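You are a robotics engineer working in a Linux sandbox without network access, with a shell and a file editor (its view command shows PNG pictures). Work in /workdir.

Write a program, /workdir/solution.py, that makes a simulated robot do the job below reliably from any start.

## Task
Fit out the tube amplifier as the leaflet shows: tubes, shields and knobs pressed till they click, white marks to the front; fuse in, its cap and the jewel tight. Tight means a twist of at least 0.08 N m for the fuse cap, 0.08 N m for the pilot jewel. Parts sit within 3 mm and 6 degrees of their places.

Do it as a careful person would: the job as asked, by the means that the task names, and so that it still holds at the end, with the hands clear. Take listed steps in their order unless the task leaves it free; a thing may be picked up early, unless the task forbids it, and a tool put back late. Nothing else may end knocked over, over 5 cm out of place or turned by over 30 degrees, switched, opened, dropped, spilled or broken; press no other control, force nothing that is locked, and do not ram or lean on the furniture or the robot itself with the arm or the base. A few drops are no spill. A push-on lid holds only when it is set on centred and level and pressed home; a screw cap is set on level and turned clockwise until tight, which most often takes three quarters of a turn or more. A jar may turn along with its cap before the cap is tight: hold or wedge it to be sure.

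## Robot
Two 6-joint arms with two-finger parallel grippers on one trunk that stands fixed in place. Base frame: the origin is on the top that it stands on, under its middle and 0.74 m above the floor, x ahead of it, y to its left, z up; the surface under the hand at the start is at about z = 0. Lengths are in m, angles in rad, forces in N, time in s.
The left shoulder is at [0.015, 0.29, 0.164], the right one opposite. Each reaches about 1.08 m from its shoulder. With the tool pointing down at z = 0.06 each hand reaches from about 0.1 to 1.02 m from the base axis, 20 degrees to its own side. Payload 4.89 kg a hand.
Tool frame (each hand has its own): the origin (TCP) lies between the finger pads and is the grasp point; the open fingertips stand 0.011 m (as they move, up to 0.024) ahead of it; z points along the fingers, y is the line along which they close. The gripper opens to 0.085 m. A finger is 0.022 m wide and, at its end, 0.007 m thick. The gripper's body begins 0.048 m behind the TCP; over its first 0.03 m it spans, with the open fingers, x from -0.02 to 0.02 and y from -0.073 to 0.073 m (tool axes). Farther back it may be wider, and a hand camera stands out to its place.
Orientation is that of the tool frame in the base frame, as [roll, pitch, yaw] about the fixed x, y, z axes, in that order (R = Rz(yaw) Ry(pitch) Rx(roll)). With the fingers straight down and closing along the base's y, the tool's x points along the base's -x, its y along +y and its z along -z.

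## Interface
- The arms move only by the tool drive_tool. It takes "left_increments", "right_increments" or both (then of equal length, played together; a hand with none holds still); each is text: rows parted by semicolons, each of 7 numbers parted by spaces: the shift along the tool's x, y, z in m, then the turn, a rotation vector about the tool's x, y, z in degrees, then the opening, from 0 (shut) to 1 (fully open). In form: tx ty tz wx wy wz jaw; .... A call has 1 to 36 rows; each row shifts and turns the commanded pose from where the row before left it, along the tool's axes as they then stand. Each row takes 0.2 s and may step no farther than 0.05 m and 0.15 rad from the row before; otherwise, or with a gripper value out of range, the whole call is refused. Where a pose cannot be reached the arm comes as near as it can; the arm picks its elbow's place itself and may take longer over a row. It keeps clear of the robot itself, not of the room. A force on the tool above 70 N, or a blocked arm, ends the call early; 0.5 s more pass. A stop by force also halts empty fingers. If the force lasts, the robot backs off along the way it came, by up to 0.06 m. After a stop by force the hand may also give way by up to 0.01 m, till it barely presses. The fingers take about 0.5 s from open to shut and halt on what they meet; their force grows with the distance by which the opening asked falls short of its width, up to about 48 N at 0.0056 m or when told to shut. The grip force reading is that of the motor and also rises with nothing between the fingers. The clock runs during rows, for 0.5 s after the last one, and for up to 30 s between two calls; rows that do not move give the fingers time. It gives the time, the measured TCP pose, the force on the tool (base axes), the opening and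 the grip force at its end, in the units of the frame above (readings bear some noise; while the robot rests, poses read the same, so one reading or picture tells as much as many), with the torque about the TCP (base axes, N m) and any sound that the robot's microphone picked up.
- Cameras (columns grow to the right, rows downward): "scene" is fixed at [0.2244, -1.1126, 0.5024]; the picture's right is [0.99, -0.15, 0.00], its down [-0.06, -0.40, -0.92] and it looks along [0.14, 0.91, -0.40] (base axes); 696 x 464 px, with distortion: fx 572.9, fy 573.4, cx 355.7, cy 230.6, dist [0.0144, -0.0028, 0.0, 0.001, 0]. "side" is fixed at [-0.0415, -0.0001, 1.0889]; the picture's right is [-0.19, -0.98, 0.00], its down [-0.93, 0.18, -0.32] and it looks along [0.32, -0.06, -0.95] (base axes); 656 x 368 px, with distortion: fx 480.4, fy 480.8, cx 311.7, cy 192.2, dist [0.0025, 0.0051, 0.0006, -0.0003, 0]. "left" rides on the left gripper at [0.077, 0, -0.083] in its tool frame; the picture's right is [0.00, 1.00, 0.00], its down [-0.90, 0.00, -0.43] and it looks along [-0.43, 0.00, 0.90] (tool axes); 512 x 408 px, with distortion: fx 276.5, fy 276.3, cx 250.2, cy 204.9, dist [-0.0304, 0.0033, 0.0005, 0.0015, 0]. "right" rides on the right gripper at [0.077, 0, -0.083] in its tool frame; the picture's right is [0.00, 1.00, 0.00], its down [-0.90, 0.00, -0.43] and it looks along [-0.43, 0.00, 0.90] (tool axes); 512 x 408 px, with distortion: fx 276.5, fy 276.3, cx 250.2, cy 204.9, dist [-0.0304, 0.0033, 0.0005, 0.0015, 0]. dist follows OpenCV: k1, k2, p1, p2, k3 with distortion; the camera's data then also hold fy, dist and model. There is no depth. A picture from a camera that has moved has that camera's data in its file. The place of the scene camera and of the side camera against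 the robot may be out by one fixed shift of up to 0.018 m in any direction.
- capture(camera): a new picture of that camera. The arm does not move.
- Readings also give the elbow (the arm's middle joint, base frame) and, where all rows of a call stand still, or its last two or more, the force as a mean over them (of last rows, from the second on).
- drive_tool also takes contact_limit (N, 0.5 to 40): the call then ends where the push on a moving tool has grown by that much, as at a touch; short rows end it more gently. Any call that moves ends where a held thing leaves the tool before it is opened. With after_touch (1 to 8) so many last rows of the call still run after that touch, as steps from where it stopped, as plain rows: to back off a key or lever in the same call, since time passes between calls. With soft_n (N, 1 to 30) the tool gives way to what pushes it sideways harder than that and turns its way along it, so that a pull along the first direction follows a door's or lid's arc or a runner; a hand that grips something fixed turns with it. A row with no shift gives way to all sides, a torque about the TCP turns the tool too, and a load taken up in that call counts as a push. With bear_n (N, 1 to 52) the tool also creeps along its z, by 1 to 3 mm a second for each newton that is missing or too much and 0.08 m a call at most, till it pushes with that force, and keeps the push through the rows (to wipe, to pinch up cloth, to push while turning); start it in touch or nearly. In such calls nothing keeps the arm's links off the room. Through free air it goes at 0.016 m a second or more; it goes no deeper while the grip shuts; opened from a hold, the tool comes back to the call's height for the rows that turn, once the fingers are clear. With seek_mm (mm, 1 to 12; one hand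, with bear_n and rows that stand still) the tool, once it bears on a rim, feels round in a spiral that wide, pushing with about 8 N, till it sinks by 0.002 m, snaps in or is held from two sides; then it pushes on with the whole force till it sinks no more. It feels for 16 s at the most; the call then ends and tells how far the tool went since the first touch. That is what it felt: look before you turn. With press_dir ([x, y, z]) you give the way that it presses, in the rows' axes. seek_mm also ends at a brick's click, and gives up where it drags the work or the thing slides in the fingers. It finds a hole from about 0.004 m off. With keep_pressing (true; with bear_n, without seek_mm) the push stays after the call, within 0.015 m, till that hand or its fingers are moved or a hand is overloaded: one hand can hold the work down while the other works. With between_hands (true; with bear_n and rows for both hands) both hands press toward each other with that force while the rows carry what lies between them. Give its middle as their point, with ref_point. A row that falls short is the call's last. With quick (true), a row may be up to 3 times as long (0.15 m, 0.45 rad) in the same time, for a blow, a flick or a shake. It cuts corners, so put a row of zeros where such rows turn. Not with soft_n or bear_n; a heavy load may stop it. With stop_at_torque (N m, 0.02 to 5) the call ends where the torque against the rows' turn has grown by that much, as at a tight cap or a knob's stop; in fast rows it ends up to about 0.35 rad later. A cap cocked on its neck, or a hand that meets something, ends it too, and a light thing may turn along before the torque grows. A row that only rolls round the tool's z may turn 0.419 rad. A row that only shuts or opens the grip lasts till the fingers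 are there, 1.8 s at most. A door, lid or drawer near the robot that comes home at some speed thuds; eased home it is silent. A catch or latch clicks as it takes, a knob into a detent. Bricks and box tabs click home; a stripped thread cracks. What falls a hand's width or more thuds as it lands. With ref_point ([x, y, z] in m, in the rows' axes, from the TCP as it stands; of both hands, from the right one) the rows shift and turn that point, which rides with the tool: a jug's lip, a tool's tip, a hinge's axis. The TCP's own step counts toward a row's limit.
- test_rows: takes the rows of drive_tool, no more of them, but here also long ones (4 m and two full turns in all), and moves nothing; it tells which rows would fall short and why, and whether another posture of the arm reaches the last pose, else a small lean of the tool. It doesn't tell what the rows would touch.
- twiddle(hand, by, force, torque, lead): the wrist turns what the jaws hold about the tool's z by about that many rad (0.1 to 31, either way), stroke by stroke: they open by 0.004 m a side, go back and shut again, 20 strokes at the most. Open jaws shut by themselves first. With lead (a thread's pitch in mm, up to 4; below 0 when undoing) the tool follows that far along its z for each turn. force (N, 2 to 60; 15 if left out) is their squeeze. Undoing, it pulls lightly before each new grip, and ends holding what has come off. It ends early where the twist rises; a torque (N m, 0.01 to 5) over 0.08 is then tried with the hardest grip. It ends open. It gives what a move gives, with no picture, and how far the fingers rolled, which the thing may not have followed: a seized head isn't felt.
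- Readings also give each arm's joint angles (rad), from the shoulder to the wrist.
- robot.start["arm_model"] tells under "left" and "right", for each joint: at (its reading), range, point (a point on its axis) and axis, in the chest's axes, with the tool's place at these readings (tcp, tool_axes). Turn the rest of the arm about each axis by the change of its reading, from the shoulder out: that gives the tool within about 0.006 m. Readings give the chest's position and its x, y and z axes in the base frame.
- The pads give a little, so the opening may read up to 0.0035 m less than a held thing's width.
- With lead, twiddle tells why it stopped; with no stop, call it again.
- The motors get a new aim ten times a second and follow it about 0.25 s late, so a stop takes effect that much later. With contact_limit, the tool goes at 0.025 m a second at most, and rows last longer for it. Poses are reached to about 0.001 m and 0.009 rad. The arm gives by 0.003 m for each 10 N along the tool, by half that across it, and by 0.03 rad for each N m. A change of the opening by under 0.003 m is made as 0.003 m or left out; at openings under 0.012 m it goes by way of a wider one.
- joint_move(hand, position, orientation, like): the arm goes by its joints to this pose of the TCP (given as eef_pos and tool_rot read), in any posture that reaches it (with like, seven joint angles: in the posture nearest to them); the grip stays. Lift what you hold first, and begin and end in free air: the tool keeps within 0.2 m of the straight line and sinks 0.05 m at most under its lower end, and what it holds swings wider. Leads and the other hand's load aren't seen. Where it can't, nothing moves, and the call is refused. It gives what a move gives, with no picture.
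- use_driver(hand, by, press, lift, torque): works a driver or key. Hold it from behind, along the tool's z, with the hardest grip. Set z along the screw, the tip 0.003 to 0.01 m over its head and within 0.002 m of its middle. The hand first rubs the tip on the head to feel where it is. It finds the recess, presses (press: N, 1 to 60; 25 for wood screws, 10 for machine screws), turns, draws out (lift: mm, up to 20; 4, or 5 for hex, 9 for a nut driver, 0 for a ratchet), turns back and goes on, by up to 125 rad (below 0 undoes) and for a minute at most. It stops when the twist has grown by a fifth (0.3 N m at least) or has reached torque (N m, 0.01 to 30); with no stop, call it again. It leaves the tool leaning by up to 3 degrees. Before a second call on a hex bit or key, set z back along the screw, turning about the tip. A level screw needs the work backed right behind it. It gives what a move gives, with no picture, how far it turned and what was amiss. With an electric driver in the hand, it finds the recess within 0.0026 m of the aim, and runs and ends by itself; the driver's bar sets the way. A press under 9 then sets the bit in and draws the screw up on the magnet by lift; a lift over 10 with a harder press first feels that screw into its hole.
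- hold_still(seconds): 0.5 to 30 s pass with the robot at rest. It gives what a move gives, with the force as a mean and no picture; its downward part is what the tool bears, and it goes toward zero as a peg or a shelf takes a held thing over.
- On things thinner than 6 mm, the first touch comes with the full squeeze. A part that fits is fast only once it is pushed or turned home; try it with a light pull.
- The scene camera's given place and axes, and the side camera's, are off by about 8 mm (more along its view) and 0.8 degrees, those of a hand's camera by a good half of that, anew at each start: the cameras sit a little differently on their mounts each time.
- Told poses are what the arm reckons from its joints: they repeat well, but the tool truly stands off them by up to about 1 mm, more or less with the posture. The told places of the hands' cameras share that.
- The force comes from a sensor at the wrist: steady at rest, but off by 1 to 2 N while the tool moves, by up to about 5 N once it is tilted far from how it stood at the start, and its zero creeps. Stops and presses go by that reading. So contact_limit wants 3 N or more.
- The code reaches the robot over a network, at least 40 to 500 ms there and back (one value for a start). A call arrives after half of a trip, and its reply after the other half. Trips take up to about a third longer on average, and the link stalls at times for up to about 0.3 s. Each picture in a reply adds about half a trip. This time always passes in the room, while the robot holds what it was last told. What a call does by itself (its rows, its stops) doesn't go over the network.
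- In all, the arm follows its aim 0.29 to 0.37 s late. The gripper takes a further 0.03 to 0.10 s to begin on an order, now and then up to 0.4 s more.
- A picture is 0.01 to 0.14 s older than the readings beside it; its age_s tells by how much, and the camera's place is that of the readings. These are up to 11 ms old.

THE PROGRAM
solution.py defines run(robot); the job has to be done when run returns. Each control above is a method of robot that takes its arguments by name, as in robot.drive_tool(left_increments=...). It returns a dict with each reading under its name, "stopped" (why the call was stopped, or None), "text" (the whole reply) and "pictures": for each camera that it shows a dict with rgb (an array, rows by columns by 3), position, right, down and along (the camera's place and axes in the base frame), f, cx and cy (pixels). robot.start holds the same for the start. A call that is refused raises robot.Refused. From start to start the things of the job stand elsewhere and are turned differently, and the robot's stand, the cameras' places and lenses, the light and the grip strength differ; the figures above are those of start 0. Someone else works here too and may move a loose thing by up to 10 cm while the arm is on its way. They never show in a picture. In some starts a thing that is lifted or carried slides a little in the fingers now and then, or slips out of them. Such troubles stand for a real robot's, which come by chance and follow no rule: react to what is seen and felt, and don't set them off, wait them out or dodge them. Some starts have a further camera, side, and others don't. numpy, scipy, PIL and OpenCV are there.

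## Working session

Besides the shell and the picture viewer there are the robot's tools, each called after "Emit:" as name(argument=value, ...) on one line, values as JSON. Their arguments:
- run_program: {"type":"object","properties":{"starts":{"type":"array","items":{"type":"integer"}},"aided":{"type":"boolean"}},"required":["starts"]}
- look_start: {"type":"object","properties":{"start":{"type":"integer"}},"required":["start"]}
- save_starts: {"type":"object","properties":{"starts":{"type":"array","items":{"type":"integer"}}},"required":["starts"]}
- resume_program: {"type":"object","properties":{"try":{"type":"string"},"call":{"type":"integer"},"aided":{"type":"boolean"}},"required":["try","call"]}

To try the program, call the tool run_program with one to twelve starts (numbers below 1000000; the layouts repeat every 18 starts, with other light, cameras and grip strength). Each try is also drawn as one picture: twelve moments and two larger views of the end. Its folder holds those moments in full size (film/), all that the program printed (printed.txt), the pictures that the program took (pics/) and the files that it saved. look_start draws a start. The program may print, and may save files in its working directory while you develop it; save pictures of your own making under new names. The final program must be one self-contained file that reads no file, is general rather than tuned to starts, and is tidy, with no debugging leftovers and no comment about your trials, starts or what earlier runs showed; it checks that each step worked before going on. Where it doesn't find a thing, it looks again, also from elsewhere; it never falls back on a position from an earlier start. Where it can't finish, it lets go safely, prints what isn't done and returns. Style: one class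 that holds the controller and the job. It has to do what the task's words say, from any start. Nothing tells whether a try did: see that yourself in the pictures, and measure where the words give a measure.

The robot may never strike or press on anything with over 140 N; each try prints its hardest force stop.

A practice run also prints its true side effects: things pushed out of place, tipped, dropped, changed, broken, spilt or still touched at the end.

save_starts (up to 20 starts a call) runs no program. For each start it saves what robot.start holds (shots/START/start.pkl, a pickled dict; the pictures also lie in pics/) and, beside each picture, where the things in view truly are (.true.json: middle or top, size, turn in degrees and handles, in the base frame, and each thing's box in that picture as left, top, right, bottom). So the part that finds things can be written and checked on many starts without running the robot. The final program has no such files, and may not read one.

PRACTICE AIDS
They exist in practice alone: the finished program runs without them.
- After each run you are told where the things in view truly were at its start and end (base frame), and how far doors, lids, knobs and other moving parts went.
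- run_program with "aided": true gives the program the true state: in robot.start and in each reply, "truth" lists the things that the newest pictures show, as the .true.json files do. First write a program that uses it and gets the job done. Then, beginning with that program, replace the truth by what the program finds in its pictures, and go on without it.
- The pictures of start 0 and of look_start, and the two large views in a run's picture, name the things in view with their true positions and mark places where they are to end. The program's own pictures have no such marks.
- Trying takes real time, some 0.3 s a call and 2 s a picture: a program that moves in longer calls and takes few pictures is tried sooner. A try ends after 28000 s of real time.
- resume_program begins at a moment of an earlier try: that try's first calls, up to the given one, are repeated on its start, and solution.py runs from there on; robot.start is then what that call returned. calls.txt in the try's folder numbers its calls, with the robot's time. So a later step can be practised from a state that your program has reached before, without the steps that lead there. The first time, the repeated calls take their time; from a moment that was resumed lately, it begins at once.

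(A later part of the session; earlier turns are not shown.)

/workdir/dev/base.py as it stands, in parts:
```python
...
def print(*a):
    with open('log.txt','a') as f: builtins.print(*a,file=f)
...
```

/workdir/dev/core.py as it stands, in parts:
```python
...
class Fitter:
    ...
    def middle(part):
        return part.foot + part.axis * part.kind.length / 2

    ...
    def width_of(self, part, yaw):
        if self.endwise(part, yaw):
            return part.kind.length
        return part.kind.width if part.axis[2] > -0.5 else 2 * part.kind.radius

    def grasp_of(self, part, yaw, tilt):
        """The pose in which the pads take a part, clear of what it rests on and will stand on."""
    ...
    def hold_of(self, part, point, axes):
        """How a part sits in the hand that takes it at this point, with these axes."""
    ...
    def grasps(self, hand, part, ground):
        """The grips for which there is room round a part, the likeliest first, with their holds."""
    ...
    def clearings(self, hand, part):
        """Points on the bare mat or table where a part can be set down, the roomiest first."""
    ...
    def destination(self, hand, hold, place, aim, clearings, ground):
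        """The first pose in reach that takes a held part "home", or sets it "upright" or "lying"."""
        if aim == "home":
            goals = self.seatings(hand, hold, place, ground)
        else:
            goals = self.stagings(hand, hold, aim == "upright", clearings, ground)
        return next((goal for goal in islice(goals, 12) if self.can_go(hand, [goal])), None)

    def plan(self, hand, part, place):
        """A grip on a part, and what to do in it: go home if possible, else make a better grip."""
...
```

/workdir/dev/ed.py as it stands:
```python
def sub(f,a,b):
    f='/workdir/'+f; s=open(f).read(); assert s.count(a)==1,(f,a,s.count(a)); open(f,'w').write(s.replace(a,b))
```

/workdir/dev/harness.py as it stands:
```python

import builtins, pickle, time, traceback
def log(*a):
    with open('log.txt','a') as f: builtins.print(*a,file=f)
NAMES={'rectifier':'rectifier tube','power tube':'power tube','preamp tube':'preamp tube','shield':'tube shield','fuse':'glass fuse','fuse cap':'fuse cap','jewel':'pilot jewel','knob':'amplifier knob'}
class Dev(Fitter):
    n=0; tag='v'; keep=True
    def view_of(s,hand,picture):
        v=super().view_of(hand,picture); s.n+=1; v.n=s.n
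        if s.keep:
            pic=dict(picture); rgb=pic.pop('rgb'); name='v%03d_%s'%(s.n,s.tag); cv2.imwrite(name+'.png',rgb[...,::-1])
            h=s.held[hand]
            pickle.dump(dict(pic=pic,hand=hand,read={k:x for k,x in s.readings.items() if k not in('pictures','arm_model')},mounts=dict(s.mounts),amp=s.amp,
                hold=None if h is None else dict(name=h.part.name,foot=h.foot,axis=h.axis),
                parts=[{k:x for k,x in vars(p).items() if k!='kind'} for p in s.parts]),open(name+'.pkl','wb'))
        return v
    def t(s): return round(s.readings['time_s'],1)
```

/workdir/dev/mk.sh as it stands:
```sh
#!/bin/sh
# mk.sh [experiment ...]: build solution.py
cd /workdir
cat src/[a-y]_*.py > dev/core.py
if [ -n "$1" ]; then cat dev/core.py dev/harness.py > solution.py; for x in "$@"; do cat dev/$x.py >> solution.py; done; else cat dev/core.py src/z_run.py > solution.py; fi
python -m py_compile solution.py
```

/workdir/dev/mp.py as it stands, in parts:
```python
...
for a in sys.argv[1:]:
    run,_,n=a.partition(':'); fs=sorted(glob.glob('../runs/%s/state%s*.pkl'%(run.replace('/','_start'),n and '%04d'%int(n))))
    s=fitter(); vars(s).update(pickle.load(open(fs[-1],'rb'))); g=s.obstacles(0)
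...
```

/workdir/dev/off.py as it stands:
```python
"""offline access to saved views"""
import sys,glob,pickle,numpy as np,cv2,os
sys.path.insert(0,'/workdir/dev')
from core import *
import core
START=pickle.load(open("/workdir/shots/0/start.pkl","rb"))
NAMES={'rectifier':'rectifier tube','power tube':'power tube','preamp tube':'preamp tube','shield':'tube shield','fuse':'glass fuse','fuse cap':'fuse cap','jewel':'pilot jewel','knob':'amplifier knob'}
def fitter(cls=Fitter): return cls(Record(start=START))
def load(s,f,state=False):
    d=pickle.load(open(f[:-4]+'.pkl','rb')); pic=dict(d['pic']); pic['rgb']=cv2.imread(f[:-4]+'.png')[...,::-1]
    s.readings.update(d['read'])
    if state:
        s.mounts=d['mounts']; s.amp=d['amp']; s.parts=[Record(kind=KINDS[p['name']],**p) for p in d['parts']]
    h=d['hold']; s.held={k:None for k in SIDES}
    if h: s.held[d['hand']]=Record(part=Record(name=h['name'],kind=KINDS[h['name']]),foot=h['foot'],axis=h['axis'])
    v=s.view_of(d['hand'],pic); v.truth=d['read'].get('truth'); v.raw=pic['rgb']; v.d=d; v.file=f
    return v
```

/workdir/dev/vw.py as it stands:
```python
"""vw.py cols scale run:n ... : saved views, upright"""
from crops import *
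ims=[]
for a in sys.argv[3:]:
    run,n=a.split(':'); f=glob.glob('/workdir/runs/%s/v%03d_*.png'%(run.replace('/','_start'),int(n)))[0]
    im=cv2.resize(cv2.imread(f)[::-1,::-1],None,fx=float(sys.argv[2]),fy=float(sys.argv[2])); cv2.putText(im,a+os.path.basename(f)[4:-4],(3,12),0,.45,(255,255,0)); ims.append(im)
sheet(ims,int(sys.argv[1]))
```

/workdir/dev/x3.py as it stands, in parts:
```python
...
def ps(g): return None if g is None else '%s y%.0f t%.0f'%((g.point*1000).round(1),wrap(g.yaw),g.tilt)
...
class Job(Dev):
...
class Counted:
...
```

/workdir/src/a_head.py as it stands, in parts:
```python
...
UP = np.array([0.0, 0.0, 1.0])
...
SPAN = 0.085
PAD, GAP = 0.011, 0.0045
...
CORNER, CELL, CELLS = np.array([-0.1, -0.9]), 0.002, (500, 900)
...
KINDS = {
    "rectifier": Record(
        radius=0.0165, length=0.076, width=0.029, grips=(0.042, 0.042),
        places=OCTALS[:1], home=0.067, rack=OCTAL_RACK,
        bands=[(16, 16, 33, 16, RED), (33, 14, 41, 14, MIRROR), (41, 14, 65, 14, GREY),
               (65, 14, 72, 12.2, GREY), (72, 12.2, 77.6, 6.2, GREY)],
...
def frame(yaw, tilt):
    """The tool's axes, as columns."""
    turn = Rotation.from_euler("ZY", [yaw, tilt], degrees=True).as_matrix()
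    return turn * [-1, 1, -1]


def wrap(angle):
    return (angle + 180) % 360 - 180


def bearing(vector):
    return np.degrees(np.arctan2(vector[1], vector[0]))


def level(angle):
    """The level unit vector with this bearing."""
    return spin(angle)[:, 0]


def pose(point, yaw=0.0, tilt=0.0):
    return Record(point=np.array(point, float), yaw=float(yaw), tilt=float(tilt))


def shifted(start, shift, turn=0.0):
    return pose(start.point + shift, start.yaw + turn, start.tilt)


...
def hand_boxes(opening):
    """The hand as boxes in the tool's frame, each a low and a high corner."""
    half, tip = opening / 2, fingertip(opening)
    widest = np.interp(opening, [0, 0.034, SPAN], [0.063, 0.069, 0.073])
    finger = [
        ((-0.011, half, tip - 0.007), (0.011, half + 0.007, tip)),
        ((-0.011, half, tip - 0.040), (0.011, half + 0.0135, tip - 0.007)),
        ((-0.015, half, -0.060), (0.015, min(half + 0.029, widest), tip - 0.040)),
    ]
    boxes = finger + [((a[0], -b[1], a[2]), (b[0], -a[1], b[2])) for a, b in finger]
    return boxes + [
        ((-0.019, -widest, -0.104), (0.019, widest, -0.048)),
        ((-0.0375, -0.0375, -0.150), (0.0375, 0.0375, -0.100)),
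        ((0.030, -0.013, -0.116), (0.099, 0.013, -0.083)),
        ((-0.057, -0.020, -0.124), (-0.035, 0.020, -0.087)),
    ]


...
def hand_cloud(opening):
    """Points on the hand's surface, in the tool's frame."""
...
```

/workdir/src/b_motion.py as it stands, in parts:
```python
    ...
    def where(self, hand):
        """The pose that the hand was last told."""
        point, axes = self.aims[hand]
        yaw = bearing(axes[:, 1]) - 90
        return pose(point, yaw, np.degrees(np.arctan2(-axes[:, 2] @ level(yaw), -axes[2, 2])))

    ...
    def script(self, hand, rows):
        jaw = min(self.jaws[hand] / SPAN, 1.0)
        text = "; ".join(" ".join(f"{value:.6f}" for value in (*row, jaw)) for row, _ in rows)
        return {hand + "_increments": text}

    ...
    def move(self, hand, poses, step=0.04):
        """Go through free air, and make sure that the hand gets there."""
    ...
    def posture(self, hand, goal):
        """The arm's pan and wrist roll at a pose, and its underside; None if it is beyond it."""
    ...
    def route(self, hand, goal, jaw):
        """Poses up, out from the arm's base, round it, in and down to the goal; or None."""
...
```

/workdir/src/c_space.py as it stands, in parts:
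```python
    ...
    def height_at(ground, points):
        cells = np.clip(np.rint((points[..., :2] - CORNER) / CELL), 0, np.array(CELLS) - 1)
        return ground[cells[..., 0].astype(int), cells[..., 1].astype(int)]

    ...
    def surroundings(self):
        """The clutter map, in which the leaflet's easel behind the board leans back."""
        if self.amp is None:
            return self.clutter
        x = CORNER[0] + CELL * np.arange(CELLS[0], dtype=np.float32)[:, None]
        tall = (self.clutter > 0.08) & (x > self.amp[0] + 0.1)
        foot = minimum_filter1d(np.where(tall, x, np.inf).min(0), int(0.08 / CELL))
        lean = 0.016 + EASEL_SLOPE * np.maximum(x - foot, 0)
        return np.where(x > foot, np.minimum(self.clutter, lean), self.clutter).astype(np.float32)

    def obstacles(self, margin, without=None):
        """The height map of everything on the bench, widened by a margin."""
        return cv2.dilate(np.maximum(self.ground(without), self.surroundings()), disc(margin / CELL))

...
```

```bash
cd /workdir/dev; cat > a.py <<'E'
from crops import *
for run,name in (('73','fuse cap'),('74','shield'),('74','jewel')):
    f=sorted(glob.glob('../runs/032_start%s/state*.pkl'%run))[-1]
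    s=fitter(); vars(s).update(pickle.load(open(f,'rb')))
    k=[k for k in s.parts if k.place is None and k.name==name][0]; G=s.obstacles(.002,k)
    print(name,s.middle(k).round(3), (G[int((.47+.1)/CELL):int((.53+.1)/CELL):2,int((k.foot[1]+.9)/CELL)]*1000).round())
    for yaw in ([bearing(k.axis)+t for t in (0,180,90,-90)] if abs(k.axis[2])<.5 else (0,45,-45,90)):
      o=[]
      for tilt in (0,-20,-30,30):
        g=s.grasp_of(k,yaw,tilt); P=hand_cloud(s.width_of(k,yaw)+2*GAP)@frame(yaw,tilt).T+g.point; d=P[:,2]-s.height_at(G,P)
        o.append('t%d %.0f@%s%s'%(tilt,d.min()*1000,(P[d.argmin()]*1000).astype(int),'' if s.posture('right',g) else 'X'))
      print('  ',round(wrap(yaw)),*o)
E
python a.py
```

```text
fuse cap [ 0.452 -0.371  0.01 ] [  0.   0.   0.   0.   0.   0. 270.  27.  35.  43.  50.  58.  65.  73.
  81.  88.]
   88 t0 -227@[ 492 -356   43] t-20 -231@[ 490 -392   39] t-30 -234@[ 490 -394   35] t30 -234@[ 492 -339   35]
   -92 t0 -227@[ 491 -386   43] t-20 -231@[ 492 -343   39] t-30 -234@[ 492 -339   35] t30 -234@[ 490 -394   35]
   178 t0 -160@[ 492 -359  109]X t-20 -203@[ 493 -303   67]X t-30 -222@[ 489 -326   48]X t30 -120@[ 490 -359  150]
   -2 t0 -156@[ 491 -392  113] t-20 -9@[ 446 -347    3] t-30 -9@[ 448 -347    3] t30 -222@[ 489 -326   48]
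shield [ 0.434 -0.29   0.027] [ 12.  12.  12.   0.   0.   0. 270.  27.  35.  43.  50.  58.  65.  73.
  81.  88.]
   104 t0 -182@[ 492 -256   87] t-20 -191@[ 490 -308   79] t-30 -201@[ 489 -309   68] t30 -78@[ 491 -253   91]
   -76 t0 -182@[ 491 -291   87] t-20 -181@[ 492 -256   88] t-30 -78@[ 491 -253   91] t30 -201@[ 489 -309   68]
   -166 t0 -151@[ 489 -262  119] t-20 -190@[ 489 -349   80]X t-30 -201@[ 489 -324   69]X t30 -1@[ 455 -331   33]
   14 t0 -147@[ 494 -295  123] t-20 -3@[ 456 -331   30] t-30 -1@[ 455 -331   33] t30 -201@[ 494 -343   69]
jewel [ 0.457 -0.345  0.023] [ 12.  12.  12.   0.   0.   0. 270.  27.  35.  43.  50.  58.  65.  73.
  81.  88.]
   0 t0 -143@[ 492 -364  127] t-20 -20@[ 448 -316   21] t-30 -21@[ 449 -316   21] t30 -214@[ 489 -329   56]
   45 t0 -213@[ 491 -372   56] t-20 -208@[ 491 -373   61] t-30 -183@[ 489 -409   87] t30 -233@[ 489 -352   37]
   -45 t0 -213@[ 492 -331   56] t-20 -208@[ 491 -316   61] t-30 -183@[ 489 -280   87] t30 -233@[ 489 -336   37]
   90 t0 -213@[ 491 -329   56] t-20 -219@[ 491 -369   51] t-30 -222@[ 491 -372   47] t30 -222@[ 491 -317   47]
```

```bash
cd /workdir/dev; sed -i 's/np.where(x > foot, np.minimum/np.where(x >= foot, np.minimum/' ../src/c_space.py; sh mk.sh x3; cat > tp.py <<'E'
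"""tp.py run[:call] ...: plan every loose right-hand part of a saved state, offline"""
from crops import *
import time
for a in sys.argv[1:]:
    run,_,n=a.partition(':'); f=sorted(glob.glob('../runs/%s/state%s*.pkl'%(run.replace('/','_start'),n and '%04d'%int(n))))[-1]
    s=fitter(); vars(s).update(pickle.load(open(f,'rb'))); s.can_go=lambda h,p: s.route(h,p[0],SPAN) is not None
    for k in s.parts: k.kind=KINDS[k.name]
    for k in s.parts:
      if k.place is None and k.name in('shield','fuse cap','jewel'):
        t=time.time(); C=list(s.clearings('right',k))
        try:
            g,aim=s.plan('right',k,k.kind.places[0]); h=s.hold_of(k,g.point,frame(g.yaw,g.tilt)); d=s.destination('right',h,k.kind.places[0],aim,C,s.obstacles(.004,k))
            print(a,k.name,s.middle(k).round(3),k.axis.round(1),'y%d t%d'%(wrap(g.yaw),g.tilt),aim,s.width_of(k,g.yaw),'->',d.point.round(3),'y%d t%d'%(wrap(d.yaw),d.tilt),round(time.time()-t,1))
        except RuntimeError as e: print(a,k.name,k.foot.round(3),k.axis.round(2),e,[(round(wrap(a.yaw)),a.tilt) for a,h in s.grasps('right',k,s.obstacles(.002,k))])
E
python tp.py 032/73 032/74 032/84 032/78:342
```

```text
032/73 jewel [ 0.374 -0.346  0.023] [0. 0. 1.] y0 t0 home 0.021 -> [ 0.304 -0.131  0.099] y0 t0 0.4
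032/73 fuse cap [ 0.452 -0.384  0.01 ] [0.03 1.   0.  ] there is no way to take the fuse cap []
032/74 shield [ 0.434 -0.29   0.027] [-0.2  1.   0. ] y104 t-30 lying 0.03 -> [ 0.426 -0.471  0.029] y-89 t-30 0.9
032/74 jewel [ 0.457 -0.345  0.023] [0. 0. 1.] y-44 t0 home 0.021 -> [ 0.303 -0.183  0.099] y0 t0 0.4
032/74 fuse cap [ 0.411 -0.381  0.025] [0. 0. 1.] y0 t0 home 0.021 -> [0.302 0.081 0.119] y0 t0 0.4
032/84 shield [ 0.502 -0.147  0.027] [0.2 1.  0. ] y-14 t-20 lying 0.055 -> [ 0.456 -0.174  0.038] y-59 t0 1.0
032/84 jewel [ 0.441 -0.306  0.01 ] [0.2 1.  0. ] y80 t45 upright 0.021 -> [ 0.447 -0.29   0.027] y-29 t-45 0.5
032/84 fuse cap [ 0.511 -0.233  0.025] [0. 0. 1.] y0 t0 home 0.021 -> [0.35  0.231 0.119] y0 t0 0.5
032/78:342 shield [ 0.313 -0.193  0.027] [1. 0. 0.] y-180 t-20 upright 0.03 -> [ 0.426 -0.202  0.05 ] y-90 t70 0.6
032/78:342 fuse cap [ 0.352 -0.224  0.025] [0. 0. 1.] y-15 t0 home 0.021 -> [0.302 0.181 0.119] y0 t0 0.5
032/78:342 jewel [ 0.407 -0.333  0.011] [-0. -0. -1.] y74 t45 lying 0.021 -> [ 0.418 -0.276  0.039] y59 t-45 1.0
```

```bash
cd /workdir/dev; sed -i "s/,('74','shield'),('74','jewel')/,/; s/(0,-20,-30,30)/(0,-20,30,45,-45)/" a.py; python a.py; rm -f /tmp/m.png; n=$(ls ../runs/032_start73/v*exam.png | tail -2 | xargs -n1 basename | cut -c2-4); python vw.py 2 0.9 $(for i in $n; do echo 032/73:$i; done)
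```

```text
fuse cap [ 0.452 -0.371  0.01 ] [ 0.  0.  0.  0.  0.  0. 20. 27. 35. 43. 50. 58. 65. 73. 81. 88.]
   88 t0 -2@[ 521 -353   74] t-20 -5@[ 519 -407   67] t30 -16@[ 522 -321   61] t45 -29@[ 522 -310   47] t-45 -21@[ 518 -424   47]
   -92 t0 -2@[ 521 -357   74] t-20 -9@[ 522 -330   67] t30 -12@[ 519 -415   61] t45 -21@[ 518 -424   47] t-45 -29@[ 522 -310   47]
   178 t0 -24@[ 551 -361  109]X t-20 -110@[ 578 -362   73]X t30 -9@[ 448 -347    3] t45 -9@[ 452 -347    3]X t-45 -212@[ 613 -363   39]X
   -2 t0 -9@[ 464 -347    3] t-20 -9@[ 446 -347    3] t30 -61@[ 559 -359   87] t45 -131@[ 589 -386   74] t-45 -9@[ 452 -347    3]X
```

View /tmp/m.png

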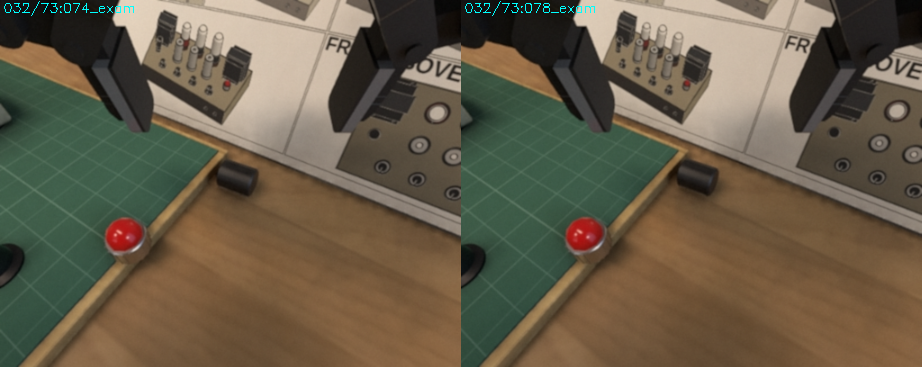

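```bash
cd /workdir/dev; cat > p.py <<'E'
from ed import sub
sub('src/a_head.py','''        ((-0.019, -widest, -0.104), (0.019, widest, -0.048)),
''','''        ((-0.019, 0.006 - widest, -0.060), (0.019, widest - 0.006, -0.048)),
        ((-0.019, -widest, -0.104), (0.019, widest, -0.060)),
''')
sub('src/d_amp.py','[:7]]','[:8]]')
E
python p.py; cat > x5.py <<'E'

def run(robot):
    import re
    s=Job(Counted(robot)); h='right'
    log(ps(s.where(h)), s.readings['right_joint angles'], s.readings['right_elbow'], s.readings['text'][:600])
    for c in ('scene','side'):
        try: cv2.imwrite(c+'.png',robot.capture(camera=c)['pictures'][c]['rgb'][...,::-1])
        except Exception as e: log(e)
    s.jaws[h]=0; s.move(h,[shifted(s.where(h),.15*UP),pose([.45,-.35,.3],80,30),pose([.45,-.42,.3],0,0)])
    rng=np.random.default_rng(0); out=[]
    for k in range(700):
        while True:
            r=rng.uniform(.1,.3); g=pose([*(s.bases[h]+r*level(rng.uniform(-20,75)))[:2],rng.uniform(.03,.28)],rng.uniform(-180,180),rng.uniform(-45,60))
            if s.posture(h,g): break
        p=s.posture(h,g); yaw=p.pan+p.roll; yaw+=wrap(g.yaw-yaw); far=pose([*(s.bases[h]+.4*level(bearing(g.point-s.bases[h])))[:2],.25],yaw,g.tilt)
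        rows=s.rows(h,[pose(far.point,yaw/2,g.tilt/2),far,g],step=1.,turn=170.)
        try: t=robot.test_rows(**s.script(h,rows))['text']
        except robot.Refused as e: t='REF'
        out.append((g.point,g.yaw,g.tilt,t[:200]))
    pickle.dump(out,open('self.pkl','wb'))
E
sh mk.sh x3 x5; python tp.py 032/73
```

```text
032/73 jewel [ 0.374 -0.346  0.023] [0. 0. 1.] y0 t0 home 0.021 -> [ 0.304 -0.131  0.099] y0 t0 0.4
032/73 fuse cap [ 0.452 -0.371  0.01 ] [0. 1. 0.] y-92 t-20 upright 0.021 -> [ 0.426 -0.255  0.034] y-89 t70 0.4
```

Emit:
resume_program(try="032_start78", call=370, aided=true)

```text
start 78: the program ran to its end; ended at 710 s after 703 calls; force stops 0; side effects: amp shield is still touched; picture: runs/033_start78/film.png
truly, at the start (base frame, m): rectifier tube middle [0.26, 0.355, 0.052], turned -40.0 degrees; power tube middle [0.39, 0.355, 0.06], turned -150.0 degrees; power tube middle [0.325, 0.355, 0.06], turned -65.0 degrees; preamp tube middle [0.39, 0.285, 0.04], turned -90.0 degrees; tube shield middle [0.425, -0.175, 0.04], turned -90.0 degrees; preamp tube middle [0.325, 0.285, 0.04], turned -90.0 degrees; tube shield middle [0.359, -0.175, 0.04], turned -90.0 degrees; preamp tube middle [0.26, 0.285, 0.04], turned -90.0 degrees; tube shield middle [0.312, -0.182, 0.027], turned 0.0 degrees; fuse cap middle [0.352, -0.225, 0.025], turned -91.0 degrees; pilot jewel middle [0.408, -0.334, 0.011], turned 180.0 degrees; amplifier knob middle [0.225, -0.175, 0.022], turned -55.0 degrees; amplifier knob middle [0.31, -0.25, 0.022], turned -140.0 degrees; amplifier knob middle [0.249, -0.25, 0.022], turned -20.0 degrees; amplifier knob middle [0.188, -0.263, 0.022], turned -64.0 degrees; amplifier leaflet middle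 [0.585, -0.34, 0.133], turned -90.0 degrees
truly, at the end (base frame, m): rectifier tube middle [0.366, 0.106, 0.105], turned -91.0 degrees; power tube middle [0.366, -0.006, 0.113], turned -88.0 degrees; power tube middle [0.366, 0.05, 0.113], turned -89.0 degrees; preamp tube middle [0.308, -0.006, 0.096], turned -124.0 degrees; tube shield middle [0.308, 0.106, 0.102], turned -90.0 degrees; tube shield middle [0.308, 0.05, 0.102], turned -135.0 degrees; tube shield middle [0.453, -0.42, 0.282], turned 73.0 degrees; fuse cap middle [0.352, -0.225, 0.025], turned -91.0 degrees; pilot jewel middle [0.408, -0.334, 0.011], turned 180.0 degrees; amplifier knob middle [0.225, -0.175, 0.022], turned -55.0 degrees; amplifier knob middle [0.31, -0.25, 0.022], turned -140.0 degrees; amplifier knob middle [0.249, -0.25, 0.022], turned -20.0 degrees; amplifier knob middle [0.188, -0.263, 0.022], turned -64.0 degrees; amplifier leaflet middle [0.585, -0.34, 0.133], turned -90.0 degrees; orange patch plug middle [0.278, -0.389, 0.007], turned 11.0 degrees; orange patch plug middle [0.242, -0.389, 0.007], turned 172.0 degrees
```

```bash
cd /workdir; ls; ls runs | tail -8; ls runs/033_start78; cat runs/033_start78/log.txt | head -40; wc -l src/*.py
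```

```text
__pycache__
dev
pics
runs
shots
solution.py
src
start0
tabl.py
032_start77
032_start78
032_start79
032_start84
032_start85
032_start86
032_start88
033_start78
calls.txt
film
film.png
log.txt
pics
printed.txt
scene.png
self.pkl
side.png
solution.py
[ 407.7 -252.9   95.3] y150 t70 [0.646, 0.681, 0.0, 2.578, 4.075, 2.62, -2.466] [0.2689, -0.2539, 0.494] time_s: 555.2
left_eef_pos: [0.451, 0.6203, 0.4]
left_tool_rot: [3.14, 0.0, -3.14]
left_contact_force: [-0.3, -0.2, -0.3]
left_wrist_torque: [0.02, -0.03, -0.02]
left_opening: 0.0
left_gripper_force: 46.9
left_joint angles: [-0.784, -0.164, 0.0, 1.585, 1.421, 1.573, -0.78]
left_elbow: [0.016, 0.366, 0.5832]
right_eef_pos: [0.4077, -0.2529, 0.0953]
right_tool_rot: [3.121, -1.222, -0.504]
right_contact_force: [-1.0, -0.8, 0.5]
right_wrist_torque: [0.04, 0.08, 0.11]
right_opening: 0.0292
right_gripper_force: 58.8
right_joint angles: [0.646, 0.681, 0.0, 2.578, 4.075, 2.62, -2.466]
right_elbow: [0.
  236 src/a_head.py
  196 src/b_motion.py
   82 src/c_space.py
  213 src/d_amp.py
  260 src/e_parts.py
  142 src/f_survey.py
  147 src/g_plan.py
  261 src/h_handle.py
  100 src/i_job.py
    4 src/z_run.py
 1641 total
```

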